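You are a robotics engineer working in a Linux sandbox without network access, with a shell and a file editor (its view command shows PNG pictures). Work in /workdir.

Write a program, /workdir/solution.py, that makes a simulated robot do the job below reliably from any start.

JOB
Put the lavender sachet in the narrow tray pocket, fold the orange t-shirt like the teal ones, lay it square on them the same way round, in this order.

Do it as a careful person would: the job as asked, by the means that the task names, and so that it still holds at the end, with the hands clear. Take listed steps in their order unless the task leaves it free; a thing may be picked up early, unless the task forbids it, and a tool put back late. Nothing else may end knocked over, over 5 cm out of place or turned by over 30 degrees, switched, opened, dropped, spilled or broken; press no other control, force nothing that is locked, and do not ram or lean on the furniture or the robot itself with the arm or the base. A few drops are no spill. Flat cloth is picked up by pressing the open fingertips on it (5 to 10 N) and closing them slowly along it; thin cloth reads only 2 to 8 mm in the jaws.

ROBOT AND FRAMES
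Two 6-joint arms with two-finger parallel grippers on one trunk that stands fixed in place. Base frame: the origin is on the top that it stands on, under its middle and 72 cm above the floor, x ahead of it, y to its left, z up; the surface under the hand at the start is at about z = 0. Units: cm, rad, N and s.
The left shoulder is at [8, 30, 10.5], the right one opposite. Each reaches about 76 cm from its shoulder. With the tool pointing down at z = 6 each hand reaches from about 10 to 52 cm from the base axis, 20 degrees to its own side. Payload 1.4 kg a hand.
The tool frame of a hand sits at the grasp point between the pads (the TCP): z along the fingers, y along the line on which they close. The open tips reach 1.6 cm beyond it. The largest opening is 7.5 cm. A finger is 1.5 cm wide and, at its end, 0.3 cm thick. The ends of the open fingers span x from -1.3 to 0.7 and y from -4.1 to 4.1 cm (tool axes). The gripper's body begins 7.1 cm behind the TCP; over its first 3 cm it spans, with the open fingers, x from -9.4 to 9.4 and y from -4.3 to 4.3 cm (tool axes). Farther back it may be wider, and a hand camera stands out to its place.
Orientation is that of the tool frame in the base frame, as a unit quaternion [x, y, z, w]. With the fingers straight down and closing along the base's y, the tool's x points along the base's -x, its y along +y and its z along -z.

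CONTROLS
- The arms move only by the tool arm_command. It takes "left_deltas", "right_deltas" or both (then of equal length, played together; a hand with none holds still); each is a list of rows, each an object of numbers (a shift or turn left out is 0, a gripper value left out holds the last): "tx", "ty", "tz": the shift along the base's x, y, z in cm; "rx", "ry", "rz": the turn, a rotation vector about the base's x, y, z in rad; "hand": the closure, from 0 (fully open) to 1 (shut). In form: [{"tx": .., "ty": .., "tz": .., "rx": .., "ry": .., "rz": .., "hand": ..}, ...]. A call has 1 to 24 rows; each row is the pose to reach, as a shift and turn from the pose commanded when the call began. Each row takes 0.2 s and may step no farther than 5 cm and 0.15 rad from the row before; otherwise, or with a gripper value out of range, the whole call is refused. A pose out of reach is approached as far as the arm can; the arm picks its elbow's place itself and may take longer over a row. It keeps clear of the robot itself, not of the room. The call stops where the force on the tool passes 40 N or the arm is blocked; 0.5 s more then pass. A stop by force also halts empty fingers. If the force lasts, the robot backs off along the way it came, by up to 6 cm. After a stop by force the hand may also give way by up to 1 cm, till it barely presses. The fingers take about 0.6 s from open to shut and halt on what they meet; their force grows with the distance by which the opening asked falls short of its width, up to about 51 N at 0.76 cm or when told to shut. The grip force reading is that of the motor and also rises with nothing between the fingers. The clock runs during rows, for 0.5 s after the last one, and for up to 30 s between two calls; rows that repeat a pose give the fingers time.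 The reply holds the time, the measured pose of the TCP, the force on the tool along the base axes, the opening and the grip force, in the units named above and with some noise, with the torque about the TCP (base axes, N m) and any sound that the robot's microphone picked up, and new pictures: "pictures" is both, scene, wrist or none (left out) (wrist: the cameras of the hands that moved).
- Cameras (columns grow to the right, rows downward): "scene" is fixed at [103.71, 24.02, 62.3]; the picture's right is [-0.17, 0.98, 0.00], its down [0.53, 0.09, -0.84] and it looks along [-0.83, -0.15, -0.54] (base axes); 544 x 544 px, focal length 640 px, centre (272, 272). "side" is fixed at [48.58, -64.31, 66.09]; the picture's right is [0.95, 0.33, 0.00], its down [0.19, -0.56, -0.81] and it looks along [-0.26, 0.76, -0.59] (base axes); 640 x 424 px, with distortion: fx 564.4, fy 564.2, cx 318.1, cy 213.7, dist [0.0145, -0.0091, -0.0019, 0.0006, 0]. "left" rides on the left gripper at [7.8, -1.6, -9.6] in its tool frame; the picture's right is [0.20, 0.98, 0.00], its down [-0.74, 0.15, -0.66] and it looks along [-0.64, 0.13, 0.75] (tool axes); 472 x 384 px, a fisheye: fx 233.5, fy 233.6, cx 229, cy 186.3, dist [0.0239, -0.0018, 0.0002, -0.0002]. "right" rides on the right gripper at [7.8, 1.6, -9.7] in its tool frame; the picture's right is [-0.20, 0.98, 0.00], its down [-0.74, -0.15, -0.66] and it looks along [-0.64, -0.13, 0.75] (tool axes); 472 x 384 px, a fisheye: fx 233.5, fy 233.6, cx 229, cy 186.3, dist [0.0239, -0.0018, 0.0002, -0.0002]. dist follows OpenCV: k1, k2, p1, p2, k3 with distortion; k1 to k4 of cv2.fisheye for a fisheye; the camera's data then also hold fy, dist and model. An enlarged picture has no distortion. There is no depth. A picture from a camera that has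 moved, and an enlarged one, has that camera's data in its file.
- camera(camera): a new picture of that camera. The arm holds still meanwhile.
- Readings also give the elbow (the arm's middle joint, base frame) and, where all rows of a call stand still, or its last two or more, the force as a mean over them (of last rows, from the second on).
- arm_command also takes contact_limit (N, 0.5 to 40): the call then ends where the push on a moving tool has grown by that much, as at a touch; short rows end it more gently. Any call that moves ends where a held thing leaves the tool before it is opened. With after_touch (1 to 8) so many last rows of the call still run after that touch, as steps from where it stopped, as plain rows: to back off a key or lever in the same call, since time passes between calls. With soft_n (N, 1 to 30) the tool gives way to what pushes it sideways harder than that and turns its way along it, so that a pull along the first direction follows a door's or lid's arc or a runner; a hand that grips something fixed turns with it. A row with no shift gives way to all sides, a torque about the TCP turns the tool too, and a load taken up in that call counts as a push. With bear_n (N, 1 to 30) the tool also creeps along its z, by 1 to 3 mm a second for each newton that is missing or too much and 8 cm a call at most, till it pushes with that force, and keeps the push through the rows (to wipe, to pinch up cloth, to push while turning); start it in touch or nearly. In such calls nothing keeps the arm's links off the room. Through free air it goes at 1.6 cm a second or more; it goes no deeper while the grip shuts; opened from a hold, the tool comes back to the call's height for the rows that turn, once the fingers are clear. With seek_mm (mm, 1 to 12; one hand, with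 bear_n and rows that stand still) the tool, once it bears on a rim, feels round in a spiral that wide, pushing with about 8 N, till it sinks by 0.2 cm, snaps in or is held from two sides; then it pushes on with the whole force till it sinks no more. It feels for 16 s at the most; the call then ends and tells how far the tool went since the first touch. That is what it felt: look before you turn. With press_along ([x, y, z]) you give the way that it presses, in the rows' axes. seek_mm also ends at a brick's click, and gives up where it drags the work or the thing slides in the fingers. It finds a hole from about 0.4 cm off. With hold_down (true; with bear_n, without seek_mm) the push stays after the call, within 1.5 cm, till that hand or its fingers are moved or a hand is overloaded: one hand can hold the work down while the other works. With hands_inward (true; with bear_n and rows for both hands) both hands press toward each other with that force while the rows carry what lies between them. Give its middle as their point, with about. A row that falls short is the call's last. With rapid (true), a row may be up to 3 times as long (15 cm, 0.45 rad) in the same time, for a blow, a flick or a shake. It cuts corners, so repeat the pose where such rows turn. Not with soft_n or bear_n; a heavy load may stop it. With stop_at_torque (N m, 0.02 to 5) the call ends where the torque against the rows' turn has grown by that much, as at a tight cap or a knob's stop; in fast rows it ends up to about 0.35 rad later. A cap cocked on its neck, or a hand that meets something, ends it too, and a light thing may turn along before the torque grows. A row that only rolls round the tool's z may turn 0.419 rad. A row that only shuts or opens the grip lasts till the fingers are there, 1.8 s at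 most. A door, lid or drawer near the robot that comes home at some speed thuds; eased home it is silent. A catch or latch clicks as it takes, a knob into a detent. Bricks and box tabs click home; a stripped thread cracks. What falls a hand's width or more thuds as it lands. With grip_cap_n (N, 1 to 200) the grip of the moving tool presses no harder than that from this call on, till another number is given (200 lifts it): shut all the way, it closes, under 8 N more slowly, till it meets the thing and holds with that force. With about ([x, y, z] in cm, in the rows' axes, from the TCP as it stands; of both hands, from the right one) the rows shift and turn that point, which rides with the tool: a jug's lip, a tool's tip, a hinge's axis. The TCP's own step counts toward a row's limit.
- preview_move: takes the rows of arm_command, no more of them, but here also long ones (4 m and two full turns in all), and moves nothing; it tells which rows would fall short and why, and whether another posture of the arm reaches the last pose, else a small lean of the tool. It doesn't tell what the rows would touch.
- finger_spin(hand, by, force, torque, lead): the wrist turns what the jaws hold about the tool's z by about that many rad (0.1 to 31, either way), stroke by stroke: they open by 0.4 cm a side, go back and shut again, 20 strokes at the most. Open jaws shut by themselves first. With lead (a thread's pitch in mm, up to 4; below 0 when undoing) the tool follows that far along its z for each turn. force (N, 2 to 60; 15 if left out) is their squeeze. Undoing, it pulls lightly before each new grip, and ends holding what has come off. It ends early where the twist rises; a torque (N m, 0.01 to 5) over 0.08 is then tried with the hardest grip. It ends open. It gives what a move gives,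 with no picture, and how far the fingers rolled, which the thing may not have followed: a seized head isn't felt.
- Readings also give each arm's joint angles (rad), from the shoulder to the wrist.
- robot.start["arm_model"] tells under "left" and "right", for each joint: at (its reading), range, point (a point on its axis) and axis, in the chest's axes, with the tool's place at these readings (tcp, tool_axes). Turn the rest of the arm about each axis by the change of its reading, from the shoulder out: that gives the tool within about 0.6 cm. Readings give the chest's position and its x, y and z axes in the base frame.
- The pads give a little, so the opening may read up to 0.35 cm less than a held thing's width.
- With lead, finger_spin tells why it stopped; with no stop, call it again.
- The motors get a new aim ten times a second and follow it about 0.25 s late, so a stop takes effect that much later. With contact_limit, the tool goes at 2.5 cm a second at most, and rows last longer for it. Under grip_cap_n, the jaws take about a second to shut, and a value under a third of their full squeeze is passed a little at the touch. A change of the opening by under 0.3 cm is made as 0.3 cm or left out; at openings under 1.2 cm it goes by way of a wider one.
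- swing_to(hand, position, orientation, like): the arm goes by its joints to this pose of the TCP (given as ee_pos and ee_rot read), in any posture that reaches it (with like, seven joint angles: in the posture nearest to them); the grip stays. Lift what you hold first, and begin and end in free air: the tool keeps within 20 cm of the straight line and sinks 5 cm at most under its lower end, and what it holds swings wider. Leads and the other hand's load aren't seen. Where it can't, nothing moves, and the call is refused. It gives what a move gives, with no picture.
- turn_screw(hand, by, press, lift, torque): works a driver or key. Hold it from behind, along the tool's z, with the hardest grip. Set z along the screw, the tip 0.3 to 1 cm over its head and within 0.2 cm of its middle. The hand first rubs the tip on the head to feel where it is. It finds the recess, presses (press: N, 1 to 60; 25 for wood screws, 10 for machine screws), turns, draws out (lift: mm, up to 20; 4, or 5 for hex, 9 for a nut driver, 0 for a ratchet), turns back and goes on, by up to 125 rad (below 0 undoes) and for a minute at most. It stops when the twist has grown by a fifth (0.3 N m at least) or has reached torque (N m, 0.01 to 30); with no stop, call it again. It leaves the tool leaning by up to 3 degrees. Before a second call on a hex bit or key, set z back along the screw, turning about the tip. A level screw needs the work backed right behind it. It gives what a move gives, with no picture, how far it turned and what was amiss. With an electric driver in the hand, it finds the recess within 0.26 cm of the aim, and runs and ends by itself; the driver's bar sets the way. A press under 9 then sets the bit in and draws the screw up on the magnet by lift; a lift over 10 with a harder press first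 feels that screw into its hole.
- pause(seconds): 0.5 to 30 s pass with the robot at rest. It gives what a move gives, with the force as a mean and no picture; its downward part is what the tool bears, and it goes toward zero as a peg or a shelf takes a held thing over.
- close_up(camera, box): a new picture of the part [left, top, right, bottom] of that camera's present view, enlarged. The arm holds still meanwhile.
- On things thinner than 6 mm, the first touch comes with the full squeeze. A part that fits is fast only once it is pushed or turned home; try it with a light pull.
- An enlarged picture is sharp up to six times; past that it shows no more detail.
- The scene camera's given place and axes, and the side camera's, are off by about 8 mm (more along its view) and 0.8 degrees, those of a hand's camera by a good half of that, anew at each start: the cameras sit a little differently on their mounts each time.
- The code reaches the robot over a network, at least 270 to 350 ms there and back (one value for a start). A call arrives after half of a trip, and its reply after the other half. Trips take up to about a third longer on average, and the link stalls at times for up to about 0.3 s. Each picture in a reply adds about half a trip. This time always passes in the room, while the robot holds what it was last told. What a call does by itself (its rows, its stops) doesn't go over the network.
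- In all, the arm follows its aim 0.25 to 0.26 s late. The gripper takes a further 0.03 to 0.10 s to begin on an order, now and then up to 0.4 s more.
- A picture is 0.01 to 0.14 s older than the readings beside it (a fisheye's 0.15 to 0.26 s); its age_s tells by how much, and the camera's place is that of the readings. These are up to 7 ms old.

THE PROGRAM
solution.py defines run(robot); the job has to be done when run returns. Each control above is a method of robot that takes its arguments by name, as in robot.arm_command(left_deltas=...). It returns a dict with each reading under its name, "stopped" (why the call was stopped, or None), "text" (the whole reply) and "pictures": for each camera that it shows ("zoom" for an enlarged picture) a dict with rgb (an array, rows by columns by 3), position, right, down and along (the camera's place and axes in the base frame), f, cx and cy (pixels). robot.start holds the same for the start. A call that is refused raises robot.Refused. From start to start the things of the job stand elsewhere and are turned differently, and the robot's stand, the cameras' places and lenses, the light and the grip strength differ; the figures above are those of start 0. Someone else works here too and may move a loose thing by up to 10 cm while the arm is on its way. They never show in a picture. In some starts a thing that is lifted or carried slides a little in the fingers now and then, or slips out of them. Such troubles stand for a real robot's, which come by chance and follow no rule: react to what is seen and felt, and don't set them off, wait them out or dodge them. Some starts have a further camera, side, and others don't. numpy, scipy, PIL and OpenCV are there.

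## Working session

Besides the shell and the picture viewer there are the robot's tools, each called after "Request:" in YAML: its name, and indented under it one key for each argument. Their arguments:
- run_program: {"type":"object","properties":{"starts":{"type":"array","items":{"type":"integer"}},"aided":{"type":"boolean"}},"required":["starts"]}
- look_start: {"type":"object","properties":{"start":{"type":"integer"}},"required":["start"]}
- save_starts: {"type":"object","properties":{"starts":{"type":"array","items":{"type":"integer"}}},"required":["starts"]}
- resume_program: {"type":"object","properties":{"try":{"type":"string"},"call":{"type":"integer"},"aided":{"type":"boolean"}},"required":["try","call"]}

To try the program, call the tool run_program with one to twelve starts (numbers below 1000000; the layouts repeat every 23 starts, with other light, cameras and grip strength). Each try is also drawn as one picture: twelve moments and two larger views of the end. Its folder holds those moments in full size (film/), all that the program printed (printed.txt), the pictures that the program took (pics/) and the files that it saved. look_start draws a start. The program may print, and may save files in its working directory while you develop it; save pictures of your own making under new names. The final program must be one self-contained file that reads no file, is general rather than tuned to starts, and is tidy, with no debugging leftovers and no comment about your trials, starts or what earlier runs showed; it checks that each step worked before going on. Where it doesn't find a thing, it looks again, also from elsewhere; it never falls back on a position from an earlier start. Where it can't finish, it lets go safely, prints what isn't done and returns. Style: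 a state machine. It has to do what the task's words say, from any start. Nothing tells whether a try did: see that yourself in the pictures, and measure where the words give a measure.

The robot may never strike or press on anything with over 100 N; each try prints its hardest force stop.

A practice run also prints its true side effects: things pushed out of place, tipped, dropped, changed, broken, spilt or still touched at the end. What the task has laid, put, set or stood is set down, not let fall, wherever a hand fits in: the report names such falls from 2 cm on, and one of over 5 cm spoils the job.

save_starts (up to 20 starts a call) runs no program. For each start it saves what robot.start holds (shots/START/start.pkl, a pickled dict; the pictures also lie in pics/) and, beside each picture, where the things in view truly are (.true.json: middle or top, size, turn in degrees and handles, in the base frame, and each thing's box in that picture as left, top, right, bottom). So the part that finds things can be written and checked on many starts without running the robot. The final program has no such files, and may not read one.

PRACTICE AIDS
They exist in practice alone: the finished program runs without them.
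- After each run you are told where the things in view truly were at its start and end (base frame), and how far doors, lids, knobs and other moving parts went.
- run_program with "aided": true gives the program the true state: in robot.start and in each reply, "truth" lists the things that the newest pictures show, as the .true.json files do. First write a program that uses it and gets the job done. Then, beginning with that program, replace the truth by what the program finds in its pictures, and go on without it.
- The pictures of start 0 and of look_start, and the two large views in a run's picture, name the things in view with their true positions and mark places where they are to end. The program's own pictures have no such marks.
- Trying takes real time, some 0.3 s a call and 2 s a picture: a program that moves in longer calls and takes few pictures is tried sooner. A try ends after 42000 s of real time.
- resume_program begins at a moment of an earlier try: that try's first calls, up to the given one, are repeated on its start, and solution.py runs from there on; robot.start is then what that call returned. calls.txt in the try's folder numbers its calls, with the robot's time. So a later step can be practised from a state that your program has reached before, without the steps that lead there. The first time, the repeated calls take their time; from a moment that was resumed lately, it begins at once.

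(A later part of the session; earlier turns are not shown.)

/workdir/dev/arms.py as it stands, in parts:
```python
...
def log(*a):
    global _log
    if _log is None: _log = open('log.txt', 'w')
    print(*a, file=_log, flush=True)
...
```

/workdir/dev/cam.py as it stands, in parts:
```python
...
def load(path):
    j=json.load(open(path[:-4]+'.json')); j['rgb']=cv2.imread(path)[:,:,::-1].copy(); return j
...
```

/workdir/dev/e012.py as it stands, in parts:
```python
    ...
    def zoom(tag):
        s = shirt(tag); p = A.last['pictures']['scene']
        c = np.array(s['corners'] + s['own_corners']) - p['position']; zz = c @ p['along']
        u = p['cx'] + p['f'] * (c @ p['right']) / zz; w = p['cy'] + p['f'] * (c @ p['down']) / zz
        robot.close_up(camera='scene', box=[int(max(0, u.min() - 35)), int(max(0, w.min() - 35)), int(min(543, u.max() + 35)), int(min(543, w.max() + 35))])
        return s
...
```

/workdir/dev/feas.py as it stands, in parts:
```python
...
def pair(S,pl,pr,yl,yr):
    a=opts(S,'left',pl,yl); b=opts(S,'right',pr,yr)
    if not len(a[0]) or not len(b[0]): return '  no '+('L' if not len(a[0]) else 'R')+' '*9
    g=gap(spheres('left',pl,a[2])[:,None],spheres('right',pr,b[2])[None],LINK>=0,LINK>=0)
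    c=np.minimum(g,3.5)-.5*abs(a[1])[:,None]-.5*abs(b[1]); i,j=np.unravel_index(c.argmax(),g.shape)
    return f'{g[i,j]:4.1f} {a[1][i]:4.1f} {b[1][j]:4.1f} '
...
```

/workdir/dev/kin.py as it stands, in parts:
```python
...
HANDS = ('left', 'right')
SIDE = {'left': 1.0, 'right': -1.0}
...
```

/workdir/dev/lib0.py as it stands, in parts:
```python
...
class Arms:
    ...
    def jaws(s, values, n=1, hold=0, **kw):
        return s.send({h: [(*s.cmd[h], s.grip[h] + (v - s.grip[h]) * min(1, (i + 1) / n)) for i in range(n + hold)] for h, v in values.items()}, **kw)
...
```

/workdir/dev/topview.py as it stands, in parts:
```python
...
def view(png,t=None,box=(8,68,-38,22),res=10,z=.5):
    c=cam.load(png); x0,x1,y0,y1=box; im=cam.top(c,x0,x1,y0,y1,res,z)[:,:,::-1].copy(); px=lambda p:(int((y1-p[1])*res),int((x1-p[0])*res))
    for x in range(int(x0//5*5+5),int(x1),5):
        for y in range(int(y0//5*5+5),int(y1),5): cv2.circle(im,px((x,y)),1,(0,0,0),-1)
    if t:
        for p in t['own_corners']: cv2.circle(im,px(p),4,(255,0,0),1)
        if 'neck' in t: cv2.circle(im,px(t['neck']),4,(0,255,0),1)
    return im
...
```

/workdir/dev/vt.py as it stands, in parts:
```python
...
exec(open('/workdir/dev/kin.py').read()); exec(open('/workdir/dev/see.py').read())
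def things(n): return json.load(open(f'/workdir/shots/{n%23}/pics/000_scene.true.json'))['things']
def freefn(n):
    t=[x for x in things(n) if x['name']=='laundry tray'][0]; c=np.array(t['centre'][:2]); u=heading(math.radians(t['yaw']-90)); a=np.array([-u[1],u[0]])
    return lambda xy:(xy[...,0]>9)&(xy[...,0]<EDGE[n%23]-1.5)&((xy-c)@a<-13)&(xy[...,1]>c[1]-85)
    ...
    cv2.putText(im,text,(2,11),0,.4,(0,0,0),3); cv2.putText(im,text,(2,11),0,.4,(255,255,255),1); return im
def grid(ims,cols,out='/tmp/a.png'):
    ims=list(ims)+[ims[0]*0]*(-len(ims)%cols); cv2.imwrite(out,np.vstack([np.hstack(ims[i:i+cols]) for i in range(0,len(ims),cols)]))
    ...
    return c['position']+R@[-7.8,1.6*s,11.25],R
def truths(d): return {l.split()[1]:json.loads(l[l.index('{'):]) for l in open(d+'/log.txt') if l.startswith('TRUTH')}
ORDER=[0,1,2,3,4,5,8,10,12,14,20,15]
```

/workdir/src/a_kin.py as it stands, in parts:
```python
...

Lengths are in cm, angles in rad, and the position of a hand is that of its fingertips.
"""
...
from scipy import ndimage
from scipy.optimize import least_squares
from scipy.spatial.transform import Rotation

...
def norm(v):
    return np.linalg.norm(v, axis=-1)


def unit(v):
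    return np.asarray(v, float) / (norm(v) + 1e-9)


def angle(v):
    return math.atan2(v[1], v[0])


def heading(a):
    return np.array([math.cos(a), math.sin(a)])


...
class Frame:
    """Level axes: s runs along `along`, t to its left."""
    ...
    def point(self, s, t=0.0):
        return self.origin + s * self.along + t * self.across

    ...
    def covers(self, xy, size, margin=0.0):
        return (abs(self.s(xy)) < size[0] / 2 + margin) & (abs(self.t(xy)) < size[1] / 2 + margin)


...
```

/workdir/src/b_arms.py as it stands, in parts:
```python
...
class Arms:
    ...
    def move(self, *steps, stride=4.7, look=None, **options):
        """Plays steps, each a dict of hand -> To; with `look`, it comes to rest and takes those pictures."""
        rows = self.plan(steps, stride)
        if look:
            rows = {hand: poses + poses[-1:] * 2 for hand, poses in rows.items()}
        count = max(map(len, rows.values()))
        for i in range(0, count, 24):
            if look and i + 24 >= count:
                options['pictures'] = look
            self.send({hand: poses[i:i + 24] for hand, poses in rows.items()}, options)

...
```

```bash
cd /workdir && cat > src/c_see.py <<'E'


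# ---------------------------------------------------------------- vision

SCALE = 5
CORNER = np.array([0.0, -60.0])
GRID = CORNER + np.moveaxis(np.mgrid[:76 * SCALE, :124 * SCALE], 0, -1) / SCALE


def project(picture, points):
    """Pixels of base-frame points."""
    d = (points - picture['position']).astype(np.float32)
    x, y, z = (d @ np.float32(picture[axis]) for axis in ('right', 'down', 'along'))
    if picture.get('model') == 'fisheye':
        r, k = np.hypot(x, y), picture['dist']
        t = np.arctan2(r, z)
        scale = t * (1 + k[0] * t ** 2 + k[1] * t ** 4) / np.maximum(r, 1e-6)
    else:
        scale = 1 / np.maximum(z, 1e-3)
    return np.stack([picture['cx'] + picture['f'] * scale * x, picture['cy'] + picture['f'] * scale * y], -1).astype(np.float32)


def disc(radius):
    return cv2.getStructuringElement(cv2.MORPH_ELLIPSE, (2 * radius + 1,) * 2)


def opened(mask, radius):
    return cv2.morphologyEx(mask.astype(np.uint8), cv2.MORPH_OPEN, disc(radius)) > 0


def closed(mask, radius):
    return cv2.morphologyEx(mask.astype(np.uint8), cv2.MORPH_CLOSE, disc(radius)) > 0


def grown(mask, radius):
    return cv2.dilate(mask.astype(np.uint8), disc(radius)) > 0


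def largest(mask):
    count, labels, stats, _ = cv2.connectedComponentsWithStats(mask.astype(np.uint8))
    return labels == 1 + stats[1:, cv2.CC_STAT_AREA].argmax() if count > 1 else np.zeros(mask.shape, bool)


def area(mask):
    return mask.sum() / SCALE ** 2


def mount_error(picture, p, R, opening):
    """How far a hand's camera sits from its reading, in tool axes, judged by the fingertips. None if they don't show."""
    depth, across = np.mgrid[-30:31, -20:21] * 0.05
    width, weight = 0.14 + 0.27 * np.maximum(depth, 0), 1 / (0.6 + abs(depth))
    finger = weight * ((depth > 0) & (abs(across) < width - 0.05))
    around = weight * ((depth > -0.45) & (abs(across) < width + 0.4) & ((depth < -0.05) | (abs(across) > width + 0.05)))
    wedge = np.float32(around / around.sum() - finger / finger.sum())
    brightness = np.log(np.float32(picture['rgb'][..., 0]) + 25)
    camera = R.T @ (picture['position'] - p)
    z, y = np.mgrid[3.6:-4:-0.05, -3:3:0.05]
    normal, offset, inner = 0.02 * np.eye(3), np.zeros(3), np.s_[:-35, 22:-22]
    for side in (-1, 1):
        tip = np.array([0.3, side * (opening / 2 + 0.2), 0.0])
        plane = tip + np.stack([0 * z, y, z], -1)
        patch = cv2.remap(brightness, project(picture, p + plane @ R.T), None, cv2.INTER_LINEAR)
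        score = cv2.filter2D(patch, -1, wedge)[inner]
        best = np.unravel_index(score.argmax(), score.shape)
        if score[best] < 0.25:
            return None
        ray = unit(plane[inner][best] - camera)
        across_ray = np.eye(3) - np.outer(ray, ray)
        normal, offset = normal + across_ray, offset + across_ray @ (tip - camera)
    error = np.linalg.solve(normal, offset)
    return error if norm(error) < 2.5 else None


class View:
    """A picture redrawn from above on the level plane at height z. A hand's view is truest under its fingertips."""

    def __init__(self, picture, z, fingertips=None):
        self.camera, self.z = picture['position'], z
        pixels = project(picture, np.dstack([GRID, np.full(GRID.shape[:2], z)]))
        self.seen = ((pixels > 1) & (pixels < np.array(picture['rgb'].shape[1::-1]) - 2)).all(-1)
        self.distance = np.full(GRID.shape[:2], 15.0)
        if fingertips is not None:
            self.distance = norm(GRID - fingertips[:2])
            self.seen &= (self.distance < 30) & (norm(pixels - [picture['cx'], picture['cy']]) < 1.05 * picture['f'])
        smooth = cv2.GaussianBlur(np.float32(picture['rgb']) / 255, (0, 0), 0.7)
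        self.rgb = cv2.remap(smooth, pixels, None, cv2.INTER_LINEAR)
        self.light, self.red, self.yellow = np.moveaxis(cv2.cvtColor(self.rgb, cv2.COLOR_RGB2Lab), -1, 0)
        self.warm = self.seen & (self.yellow > 6) & (self.light > 20) & (self.red > -10)

    def solid(self, colour, least_area):
        """The largest patch in which `colour` is positive, cut out at half its strength."""
        core = largest(closed(opened(self.seen & (colour > 0), 2), 4))
        if area(core) < least_area:
            return None
        level = min(0.0, (np.median(colour[core]) + np.median(colour[grown(core, 8) & ~grown(core, 3) & self.seen])) / 2)
        return ndimage.binary_fill_holes(largest(closed(opened(self.seen & grown(core, 3) & (colour > level), 1), 4)))

    def sachet(self):
        return self.solid(np.minimum(self.red - 5, 0.5 * self.red - self.yellow - 16), 9)

    def pile(self):
        return self.solid(-self.red - 0.2 * self.yellow - 9, 40)

    def box(self, mask, size, bottom, yaw=None):
        """Frame of the upright box, reaching from `bottom` up to this view's plane, whose silhouette is the mask."""
        rim = mask & ~opened(mask, 0) | mask & grown(~mask, 1) & ~grown(~self.seen, 2)
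        points, weight = GRID[rim], 1 / (1 + self.distance[rim] / 12)
        centre, (a, b), degrees = cv2.minAreaRect(np.float32(GRID[mask]))
        if yaw is None:
            yaw = math.radians(degrees + 90 * ((a < b) == (size[0] > size[1])))
        shrink = (self.camera[2] - self.z) / (self.camera[2] - bottom)

        def misfit(pose):
            frame = Frame(pose[:2], heading(pose[2]))
            normals = np.array([frame.along, -frame.along, frame.across, -frame.across])
            top, eye = normals @ frame.origin + np.repeat(size[:2], 2) / 2, normals @ self.camera[:2]
            return weight * (points @ normals.T - np.maximum(top, eye + shrink * (top - eye))).max(1)

        pose = least_squares(misfit, [*centre, yaw], loss='soft_l1', f_scale=0.3).x
        pose = least_squares(misfit, pose, loss='cauchy', f_scale=0.15).x
        return Frame(pose[:2], heading(pose[2]))

    def table_edge(self, strip):
        """The x at which the wood ends within a strip of the table, or the farthest wood in sight."""
        wood = np.median(self.light[self.warm & strip & (GRID[..., 0] > 35) & (GRID[..., 0] < 50)])
        beyond = opened(~self.warm | (self.light < 0.68 * wood), 2) & (GRID[..., 0] > 45)
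        beyond[-1] = True
        columns = np.nonzero(strip.any(0))[0]
        return np.percentile(GRID[beyond[:, columns].argmax(0), 0, 0], 80)

    def shirt(self, table):
        """Mask of the orange shirt, or None if it can't be told from the wood. `table` masks the open table."""
        if area(self.warm & table) < 60:
            return None
        bright = np.percentile(self.light[self.warm & table], 70)
        tone = cv2.GaussianBlur(self.red + 0.15 * self.yellow, (0, 0), 0.8)
        values = tone[self.warm & table & (self.light > 0.65 * bright)]
        wood, orange = np.percentile(values, [8, 98])
        for _ in range(6):
            limit = wood + max(0.42 * (orange - wood), 5.5)
            if area(values > limit) < 8:
                return None
            wood, orange = np.median(values[values <= limit]), np.median(values[values > limit])
        sure = opened(self.warm & (self.light > np.where(table, 0.25, 0.72) * bright) & (tone > limit), 1)
        sure &= largest(grown(sure & table, 6)) | ~table
        # Glare gives cloth and wood the same colour; there the cloth's shadow line decides.
        glare = self.rgb[..., 0] > 0.955 * np.percentile(self.rgb[..., 0][self.warm], 99.8)
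        doubtful = grown(sure, 2) | (self.warm & grown(glare, 2) & grown(sure, 18))
        markers = np.where(sure, 2, np.where(doubtful, 0, 1)).astype(np.int32)
        cv2.watershed((self.rgb * 255).astype(np.uint8), markers)
        return ndimage.binary_fill_holes(largest(opened(closed(markers == 2, 2), 2)))


class Outline:
    """The shirt's outline, pieced together from the views taken since it was last touched."""

    def __init__(self):
        self.cloth, self.distance = np.zeros(GRID.shape[:2], bool), np.full(GRID.shape[:2], np.inf)

    def add(self, view, table):
        cloth = view.shirt(table)
        if cloth is None:
            return
        known = cloth | (view.seen & ~grown(table & opened(~view.warm, 2), 2))
        better = known & (view.distance <= self.distance)
        self.cloth[better], self.distance[better] = cloth[better], view.distance[better]

    def rim(self, wanted):
        """The best seen of the outline's points for which `wanted` holds."""
        bare = ~self.cloth & np.isfinite(self.distance)
        rim = largest(opened(self.cloth, 2)) & grown(opened(bare, 2), 2)
        points, distance = GRID[rim], self.distance[rim]
        keep = wanted(points)
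        return points[keep & (distance < distance[keep].min() + 9)] if keep.any() else points[keep]

    def corner(self, outward, near, radius):
        """The point within `radius` of `near` that lies farthest outward, or None."""
        points = self.rim(lambda p: norm(p - near) < radius)
        if len(points) < 10:
            return None
        reach = points @ outward
        return points[reach > reach.max() - 0.25].mean(0)

    def edge(self, near, outward, reach=5.0, half=1.5):
        """Where the line through `near` leaves the cloth in the direction `outward`, or None."""
        frame = Frame(near, outward)
        points = self.rim(lambda p: frame.covers(p, (2 * reach, 2 * half)))
        lane = np.floor(frame.t(points) * 2.5)
        outermost = [frame.s(points[lane == i]).max() for i in np.unique(lane)]
        return frame.point(np.median(outermost)) if len(outermost) >= 2.5 * half else None

    def middle(self, near=None, radius=4.0):
        """The middle of the cloth, or of its part around `near`."""
        points = GRID[largest(self.cloth)]
        if near is not None:
            points = points[norm(points - near) < radius]
        return points.mean(0) if len(points) else None


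class Eyes:
    """Gives views from the newest pictures, with the cameras' places corrected by what has been seen."""

    def __init__(self, arms):
        self.arms, self.mount_errors, self.sightings = arms, {hand: [] for hand in HANDS}, []
        for hand in HANDS:
            self.hand_picture(hand)

    def picture(self, camera):
        picture = dict(self.arms.reading['pictures'][camera])
        for key in ('position', 'right', 'down', 'along'):
            picture[key] = np.array(picture[key], float)
        return picture

    def hand_picture(self, hand):
        picture, (p, R), errors = self.picture(hand), self.arms.pose(hand), self.mount_errors[hand]
        if self.arms.jaws[hand] > 2:
            error = mount_error(picture, p, R, self.arms.width(hand))
            if error is not None:
                errors.append(error)
        if errors:
            picture['position'] += R @ np.median(errors, 0)
        return picture

    def hand(self, hand, z):
        return View(self.hand_picture(hand), z, self.arms.pose(hand)[0])

    def scene_turn(self, position):
        """The small turn of the scene camera that best explains where the hands found what it showed."""
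        seen, found = ([unit(pair[k] - position) for pair in self.sightings] + list(0.15 * np.eye(3)) for k in (0, 1))
        return Rotation.align_vectors(found, seen)[0].as_matrix()

    def scene_picture(self):
        picture = self.picture('scene')
        self.scene_position = picture['position']
        correction = self.scene_turn(self.scene_position)
        for axis in ('right', 'down', 'along'):
            picture[axis] = correction @ picture[axis]
        return picture

    def scene(self, z):
        return View(self.scene_picture(), z)

    def calibrate(self, *pairs):
        """Takes pairs of a point as the scene camera showed it and as a hand's camera found it."""
        position = self.scene_position
        undo = self.scene_turn(position).T
        self.sightings += [(position + undo @ (seen - position), found) for seen, found in pairs if norm(seen - found) < 5]
E
sed -i 's/rim = mask & ~opened(mask, 0) | mask & grown/rim = mask \& grown/' src/c_see.py
cat > dev/vt2.py <<'E'
"""helpers for offline vision tests (src version)"""
import sys,glob,json,re,time,pickle,os
for f in ('a_kin','b_arms','c_see'): exec(open(f'/workdir/src/{f}.py').read())
EDGE={0:62,1:62,2:62,3:62,4:62,5:67,6:62,7:62,8:62,9:60,10:67,11:62,12:62,13:59,14:62,15:54.5,16:67,17:62,18:59,19:62,20:62,21:62,22:62}
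ORDER=[0,1,2,3,4,5,8,10,12,14,20,15]
def things(n): return json.load(open(f'/workdir/shots/{n%23}/pics/000_scene.true.json'))['things']
def thing(n,name): return max((t for t in things(n) if name in t['name']),key=lambda t:t.get('centre',[0,0,0])[2])
def tablemask(n):
    t=thing(n,'laundry tray'); f=Frame(t['centre'][:2],heading(math.radians(t['yaw']-90)))
    return (GRID[...,0]>9)&(GRID[...,0]<EDGE[n%23]-1.5)&(f.t(GRID)<-13)&(f.t(GRID)>-80)
def pic(f):
    c=json.load(open(f[:-4]+'.json')); c['rgb']=cv2.imread(f)[:,:,::-1].copy()
    for k in('position','right','down','along'): c[k]=np.array(c[k])
    return c
def tip(c,h):
    s=SIDE[h]; C=np.array([[.2*s,.98,0],[-.74,.15*s,-.66],[-.64,.13*s,.75]]); R=np.array([c['right'],c['down'],c['along']]).T@C
    U,_,V=np.linalg.svd(R); R=U@V
    return c['position']+R@[-7.8,1.6*s,11.25],R
_m={}
def handview(n,f,z):
    h='left' if 'left' in os.path.basename(f) else 'right'; c=pic(f); p,R=tip(c,h); d=os.path.dirname(f)
    if (d,h) not in _m:
        c0=pic(f'{d}/000_{h}.png'); e=mount_error(c0,*tip(c0,h),7.5); _m[d,h]=np.zeros(3) if e is None else e
    c['position']=c['position']+R@_m[d,h]; return View(c,z,p)
def draw(v,centre,reach,mask=None,pts=(),text='',size=None,polys=()):
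    im=(np.clip(v.rgb,0,1)*255).astype(np.uint8)[:,:,::-1].copy(); im[~v.seen]//=3
    px=lambda p:tuple(int(round(x)) for x in ((np.asarray(p)[:2]-CORNER)*SCALE)[::-1])
    if mask is not None: cv2.drawContours(im,cv2.findContours(mask.astype(np.uint8),cv2.RETR_LIST,cv2.CHAIN_APPROX_NONE)[0],-1,(255,0,0),1)
    for P,col in polys: cv2.polylines(im,[np.array([px(p) for p in P])],True,col,1)
    for p,col in pts:
        if p is not None: cv2.circle(im,px(p),2,col,-1)
    r=int(reach*SCALE); c=px(centre); im=cv2.copyMakeBorder(im,300,300,300,300,0)[c[1]+300-r:c[1]+300+r,c[0]+300-r:c[0]+300+r][::-1,::-1].copy()
    if size: im=cv2.resize(im,(size,size),interpolation=cv2.INTER_AREA if size<2*r else cv2.INTER_LINEAR)
    cv2.putText(im,text,(2,11),0,.4,(0,0,0),3); cv2.putText(im,text,(2,11),0,.4,(255,255,255),1); return im
def rect(f,size): return [f.point(a*size[0]/2,b*size[1]/2) for a,b in((1,1),(1,-1),(-1,-1),(-1,1))]
def grid(ims,cols,out='/tmp/a.png'):
    ims=list(ims)+[ims[0]*0]*(-len(ims)%cols); cv2.imwrite(out,np.vstack([np.hstack(ims[i:i+cols]) for i in range(0,len(ims),cols)]))
def truths(d): return {l.split()[1]:json.loads(l[l.index('{'):]) for l in open(d+'/log.txt') if l.startswith('TRUTH')}
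E
cat > /tmp/t9.py <<'E'
exec(open('/workdir/dev/vt2.py').read())
ims=[]
for n in ORDER:
    d=f'/workdir/runs/013_start{n}/pics'; sa=thing(n,'sachet'); pl=thing(n,'teal'); row=[]
    t=time.time(); c=pic(d+'/001_scene.png'); v=View(c,4.5); m=v.pile(); f=v.box(m,(22.9,18.9),1.2,0.0); row+=['pile sc',(f.origin-pl['centre'][:2]).round(1),round(math.degrees(angle(f.along))-pl['yaw']+90,1)]
    ims.append(draw(v,f.origin,17,m,polys=[(rect(f,(22.9,18.9)),(0,0,255))],text=str(n),size=200))
    c=pic(d+'/000_scene.png'); v=View(c,2.0); m=v.sachet(); f=v.box(m,(6,3.9),0.3); row+=['sachet sc',(f.origin-sa['centre'][:2]).round(1),round((math.degrees(angle(f.along))-sa['yaw']+90)%180-90,1)]
    ims.append(draw(v,f.origin,7,m,polys=[(rect(f,(6,3.9)),(0,0,255))],text=str(n),size=200))
    v0=View(c,0.0); ty=thing(n,'laundry tray')['centre'][1]; row+=['edge',round(v0.table_edge((GRID[...,1]<ty-14)&(GRID[...,1]>ty-50))-EDGE[n],1)]
    v=handview(n,d+'/001_left.png',2.0); m=v.sachet(); f=v.box(m,(6,3.9),0.3); row+=['sachet wr',(f.origin-sa['centre'][:2]).round(1),round((math.degrees(angle(f.along))-sa['yaw']+90)%180-90,1)]
    ims.append(draw(v,f.origin,7,m,polys=[(rect(f,(6,3.9)),(0,0,255))],text=str(n),size=200))
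    v=handview(n,d+'/000_left.png',4.5); m=v.pile()
    if m is not None:
        f=v.box(m,(22.9,18.9),1.2,0.0); row+=['pile wr',(f.origin-pl['centre'][:2]).round(1),round(math.degrees(angle(f.along))-pl['yaw']+90,1)]
    ims.append(draw(v,pl['centre'],17,m,polys=[(rect(f,(22.9,18.9)),(0,0,255))],text=str(n),size=200))
    print(n,*row,round(time.time()-t,2))
grid(ims,8)
E
python3 /tmp/t9.py
```

```text
0 pile sc [ 4.7 -0.9] -1.1 sachet sc [1.4 0.6] -0.7 edge 0.2 sachet wr [0.2 0.6] -2.0 pile wr [-1.2  1.1] -6.5 0.36
1 pile sc [ 1.8 -1.6] -6.7 sachet sc [-0.5 -1. ] -4.9 edge -1.2 sachet wr [-0.4  0.3] 3.3 pile wr [-1.1  0.6] 3.3 0.24
2 pile sc [2.5 2.9] 3.2 sachet sc [0.2 2. ] 18.2 edge -0.8 sachet wr [ 0.5 -2. ] 0.4 pile wr [-0.7 -0.5] -2.3 0.27
3 pile sc [1.4 0.4] -22.3 sachet sc [-0.   0.3] -11.5 edge 0.2 sachet wr [ 0.2 -0.6] 2.4 pile wr [-0.7 -0.6] 1.0 0.24
4 pile sc [2.7 1.1] 29.4 sachet sc [2.3 0.3] -3.8 edge 0.0 sachet wr [ 0.3 -0.1] 0.0 pile wr [-1.1 -0.2] -2.6 0.25
5 pile sc [2.4 0.9] 2.9 sachet sc [-0.5  0.4] 6.0 edge -1.6 sachet wr [ 0.8 -0. ] 7.9 pile wr [-1.4 -0.6] 0.4 0.26
8 pile sc [17.5 10.6] -133.6 sachet sc [0.8 0.6] 4.6 edge -0.6 sachet wr [ 0.3 -2.4] 3.9 pile wr [ 1.7 -4. ] 87.3 0.38
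10 pile sc [-2.5  0.2] -6.9 sachet sc [-0.8 -0.4] -4.9 edge -1.6 sachet wr [0.2 0. ] 6.6 pile wr [-1.8 -0.7] -2.7 0.25
12 pile sc [-1.5  0.9] -0.8 sachet sc [0.3 1.3] 5.7 edge 5.0 sachet wr [ 0.7 -0.4] -3.3 pile wr [0.6 2.8] -4.1 0.31
14 pile sc [0.2 0.8] 1.9 sachet sc [ 0.8 -1. ] -8.1 edge -0.2 sachet wr [ 0.  -0.2] 1.9 pile wr [0.8 2.6] 94.3 0.34
20 pile sc [1.9 2.9] -2.6 sachet sc [-0.7  0.9] -25.0 edge -1.8 sachet wr [ 0.7 -0.5] 0.2 pile wr [-0.1  1.8] -0.0 0.34
15 pile sc [-1.6 -0.8] -7.9 sachet sc [-1.2 -1.2] 0.1 edge 0.1 sachet wr [ 0.1 -0.4] 20.9 pile wr [0.9 3.4] -87.9 0.32
```

View /tmp/a.png

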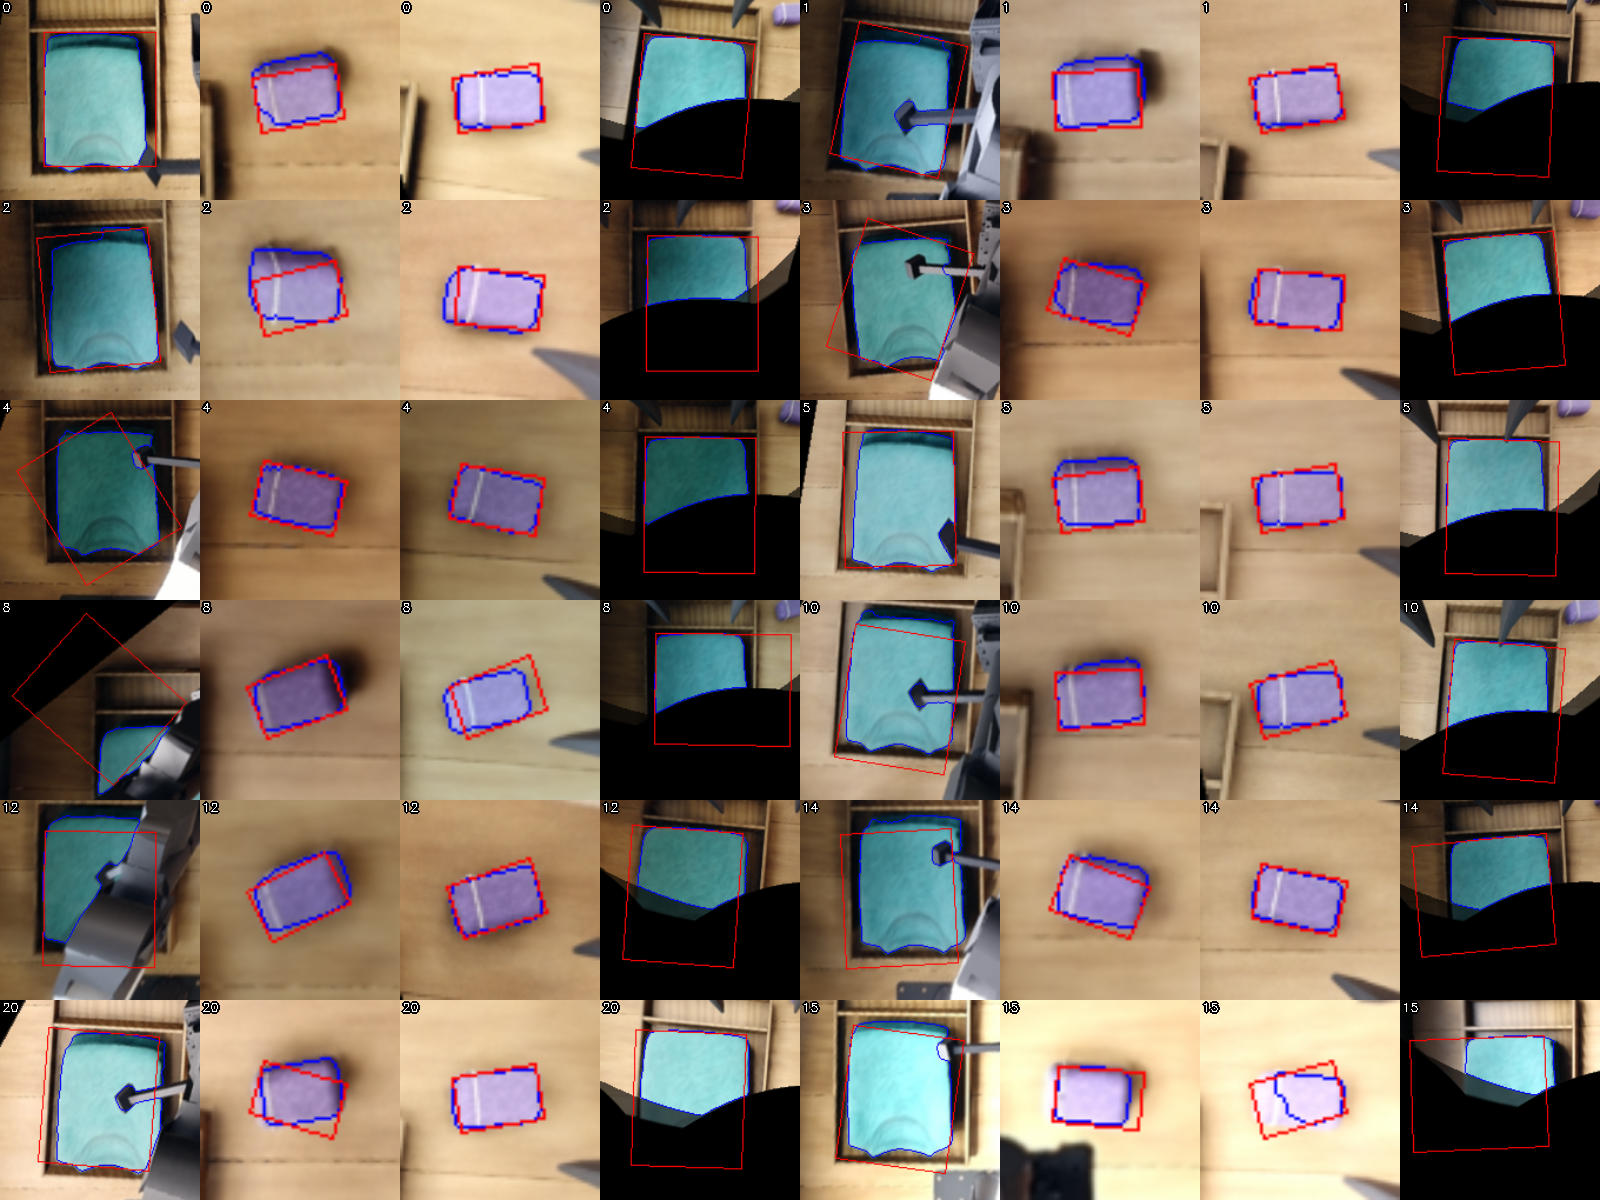

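```bash
cd /workdir && python3 - <<'E'
s=open('src/c_see.py').read()
a=s.index("    def solid(self"); b=s.index("    def table_edge")
s=s[:a]+'''    def patch(self, colour, least_area):
        """The largest patch in which `colour` is positive, or None."""
        mask = largest(closed(opened(self.seen & (colour > 0), 1), 5))
        return ndimage.binary_fill_holes(mask) if area(mask) > least_area else None

    def sachet(self):
        """Frame along the lavender sachet, or None."""
        wood = np.median(self.yellow[self.warm]) if self.warm.any() else 20.0
        purple = np.minimum(self.red - 5, 0.5 * self.red - self.yellow - 12)
        core = self.patch(purple, 5)
        if core is None:
            return None
        cool = np.minimum(0.3 * (wood - 20), 3) + 0.3 * self.red - self.yellow
        mask = self.patch(np.where(grown(core, 12), np.minimum(cool, self.red - 2), -1), 12)
        if mask is None or area(mask) > 60:
            return None
        centre, (a, b), degrees = cv2.minAreaRect(np.float32(GRID[opened(mask, 2)]))
        return Frame(centre, heading(math.radians(degrees + 90 * (a < b))))

    def pile(self):
        """Frame at the middle of the teal pile's far edge, pointing away from the robot, or None."""
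        mask = self.patch(-self.red - 0.2 * self.yellow - 7, 80)
        if mask is None:
            return None
        points = GRID[mask]
        cut = grown(~self.seen, 2)[mask]
        frame = Frame(points.mean(0), [1, 0])
        for _ in range(3):
            s, t = frame.s(points), frame.t(points)
            far = np.median([s[abs(t - lane) < 0.3].max(initial=-99) for lane in np.arange(-4, 4.1, 0.5)])
            rows = [(row - far, abs(s - row) < 0.25) for row in far - np.arange(3.5, 20.0, 0.5)]
            middles = [(row, (t[on].max() + t[on].min()) / 2) for row, on in rows
                       if on.any() and not cut[on].any() and np.ptp(t[on]) > 14]
            if len(middles) < 8:
                return None
            slope, offset = np.polyfit(*np.transpose(middles), 1)
            frame = Frame(frame.point(far, offset), frame.along + slope * frame.across)
        return frame

'''+s[b:]
open('src/c_see.py','w').write(s)
s=open('src/a_kin.py').read().replace("from scipy.optimize import least_squares\n","");open('src/a_kin.py','w').write(s)
E
cat > /tmp/t9.py <<'E'
exec(open('/workdir/dev/vt2.py').read())
ims=[]
def rel(f,pl):
    g=Frame(pl['centre'][:2],heading(math.radians(pl['yaw']-90)))
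    return None if f is None else (round(g.s(f.origin),1),round(g.t(f.origin),1),round(math.degrees(angle(f.along))-pl['yaw']+90,1))
def rs(f,sa): return None if f is None else ((f.origin-sa['centre'][:2]).round(1),round((math.degrees(angle(f.along))-sa['yaw']+90)%180-90))
for n in ORDER:
    d=f'/workdir/runs/013_start{n}/pics'; sa=thing(n,'sachet'); pl=thing(n,'teal'); row=[]
    k=int(sorted(glob.glob(d+'/*zoom.png'))[0].split('/')[-1][:3]); f6=[f for f in sorted(glob.glob(d+'/*scene.png')) if int(f.split('/')[-1][:3])<k][-2]
    t=time.time(); c=pic(f6); v=View(c,3.8); f=v.pile(); row+=['pile sc',rel(f,pl)]
    ims.append(draw(v,pl['centre'],17,polys=[([f.point(-20),f.origin,f.point(0,5)],(0,0,255))] if f else [],text=str(n),size=200))
    c=pic(d+'/000_scene.png'); v=View(c,1.3); f=v.sachet(); row+=['sachet sc',rs(f,sa)]
    ims.append(draw(v,f.origin,7,polys=[(rect(f,(6,3.9)),(0,0,255))],text=str(n),size=200))
    v=handview(n,d+'/001_left.png',1.4); f=v.sachet(); row+=['wr',rs(f,sa)]
    ims.append(draw(v,f.origin,7,polys=[(rect(f,(6,3.9)),(0,0,255))],text=str(n),size=200))
    v=handview(n,d+'/000_left.png',3.8); f=v.pile(); row+=['pile wr',rel(f,pl)]
    ims.append(draw(v,pl['centre'],17,polys=[([f.point(-20),f.origin,f.point(0,5)],(0,0,255))] if f else [],text=str(n),size=200))
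    print(n,*row,round(time.time()-t,2))
grid(ims,8)
for n in range(25):
    c=pic(f'/workdir/shots/{n}/pics/000_scene.png'); sa=thing(n,'sachet'); pl=thing(n,'teal'); ty=thing(n,'laundry tray')['centre'][1]
    print(n,'sachet',rs(View(c,1.3).sachet(),sa),'pile',rel(View(c,3.8).pile(),pl),'edge',round(View(c,0.0).table_edge((GRID[...,1]<ty-14)&(GRID[...,1]>ty-50))-EDGE[n%23],1))
E
python3 /tmp/t9.py 2>&1 | sed 's/np.float64//g; s/array//g'
```

```text
0 pile sc ((15.2), (0.3), 1.1) sachet sc (([1.4, 0.6]), -1) wr (([0.3, 0.2]), -10) pile wr ((10.7), (0.4), -5.9) 0.4
1 pile sc ((12.7), (-0.5), 1.5) sachet sc (([-0.4, -1. ]), 0) wr (([-0.2,  0.1]), -2) pile wr None 0.21
2 pile sc ((13.9), (2.1), 0.0) sachet sc (([0.2, 2.1]), 0) wr (([ 0.5, -1.9]), -4) pile wr ((11.3), (0.0), -0.6) 0.24
3 pile sc ((11.3), (0.2), 1.7) sachet sc (([-0. ,  0.3]), 0) wr (([ 0.3, -0.7]), 0) pile wr ((11.2), (0.9), 3.3) 0.23
4 pile sc ((13.9), (0.0), 0.5) sachet sc (([2.2, 0.3]), -1) wr (([ 0.3, -0.2]), -4) pile wr ((10.9), (0.4), -1.3) 0.26
5 pile sc ((13.3), (0.1), 0.1) sachet sc (([-0.5,  0.3]), -2) wr (([ 1. , -0.5]), 1) pile wr ((10.7), (1.1), 3.5) 0.24
8 pile sc ((12.5), (2.2), -0.4) sachet sc (([0.7, 0.9]), -2) wr (([ 0.2, -1.9]), -5) pile wr ((11.7), (-0.2), 0.1) 0.23
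10 pile sc ((11.8), (0.1), -0.6) sachet sc (([-0.8, -0.3]), 0) wr (([ 0.5, -0.4]), -4) pile wr ((10.4), (0.1), -0.2) 0.21
12 pile sc ((12.3), (1.6), -0.6) sachet sc (([0.3, 1.3]), 0) wr (([ 0.8, -0.6]), -7) pile wr ((12.5), (1.1), -4.5) 0.21
14 pile sc ((13.8), (-0.9), 0.1) sachet sc (([ 0.8, -1. ]), -2) wr (([ 0.1, -0.2]), -1) pile wr ((11.0), (0.2), 1.9) 0.2
20 pile sc ((12.5), (1.1), -0.8) sachet sc (([-0.7,  1.1]), 0) wr (([ 0.8, -0.6]), -3) pile wr ((11.7), (1.1), -1.6) 0.22
15 pile sc ((11.2), (-0.5), 0.3) sachet sc (([-1.4, -0.5]), 0) wr (([-0. , -0.8]), -1) pile wr None 0.25
0 sachet (([1.4, 0.6]), -1) pile ((15.3), (0.6), 3.2) edge 0.2
1 sachet (([-0.4, -1. ]), 0) pile None edge -1.2
2 sachet (([0.2, 2.1]), 0) pile ((13.7), (2.1), 0.1) edge -0.8
3 sachet (([-0. ,  0.3]), 0) pile ((4.4), (-0.8), -2.9) edge 0.2
4 sachet (([2.2, 0.3]), -1) pile None edge 0.0
5 sachet (([-0.5,  0.3]), -2) pile ((13.2), (0.1), 0.1) edge -1.6
6 sachet (([-0.8, -0.3]), 3) pile ((12.2), (-2.5), -5.4) edge 0.8
7 sachet (([1.2, 0.1]), 0) pile ((14.2), (0.7), 1.2) edge 0.2
8 sachet (([0.7, 0.9]), -2) pile ((12.3), (-2.0), -14.2) edge -0.6
9 sachet (([-2. ,  2.6]), -1) pile ((11.7), (3.6), 1.8) edge -0.8
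10 sachet (([-0.8, -0.3]), 0) pile ((10.7), (0.3), 1.4) edge -1.6
11 sachet (([-0.8, -0.9]), 0) pile ((11.8), (-0.4), 2.9) edge -1.8
12 sachet (([0.3, 1.3]), 0) pile None edge 5.0
13 sachet (([0.3, 0.2]), 1) pile None edge -2.6
14 sachet (([ 0.8, -1. ]), -2) pile None edge -0.2
15 sachet (([-1.4, -0.5]), 0) pile ((11.4), (0.2), -3.6) edge 0.1
16 sachet (([ 2.2, -0.7]), -4) pile ((15.6), (0.3), 8.5) edge 0.8
17 sachet (([1.3, 0.3]), 0) pile ((3.6), (2.4), 14.7) edge 0.4
18 sachet (([ 1.6, -0.4]), 0) pile None edge -1.6
19 sachet (([ 0.6, -0.3]), 0) pile None edge 0.0
20 sachet (([-0.7,  1.1]), 0) pile None edge -1.8
21 sachet (([2.5, 0.3]), 1) pile ((13.5), (0.5), 2.1) edge -0.4
22 sachet (([ 0.9, -0.1]), 1) pile ((12.2), (-0.8), -0.4) edge 0.0
23 sachet (([ 1. , -0.1]), 1) pile None edge 0.2
24 sachet (([-1. ,  0.4]), -1) pile ((12.5), (0.3), -3.8) edge -2.0
```

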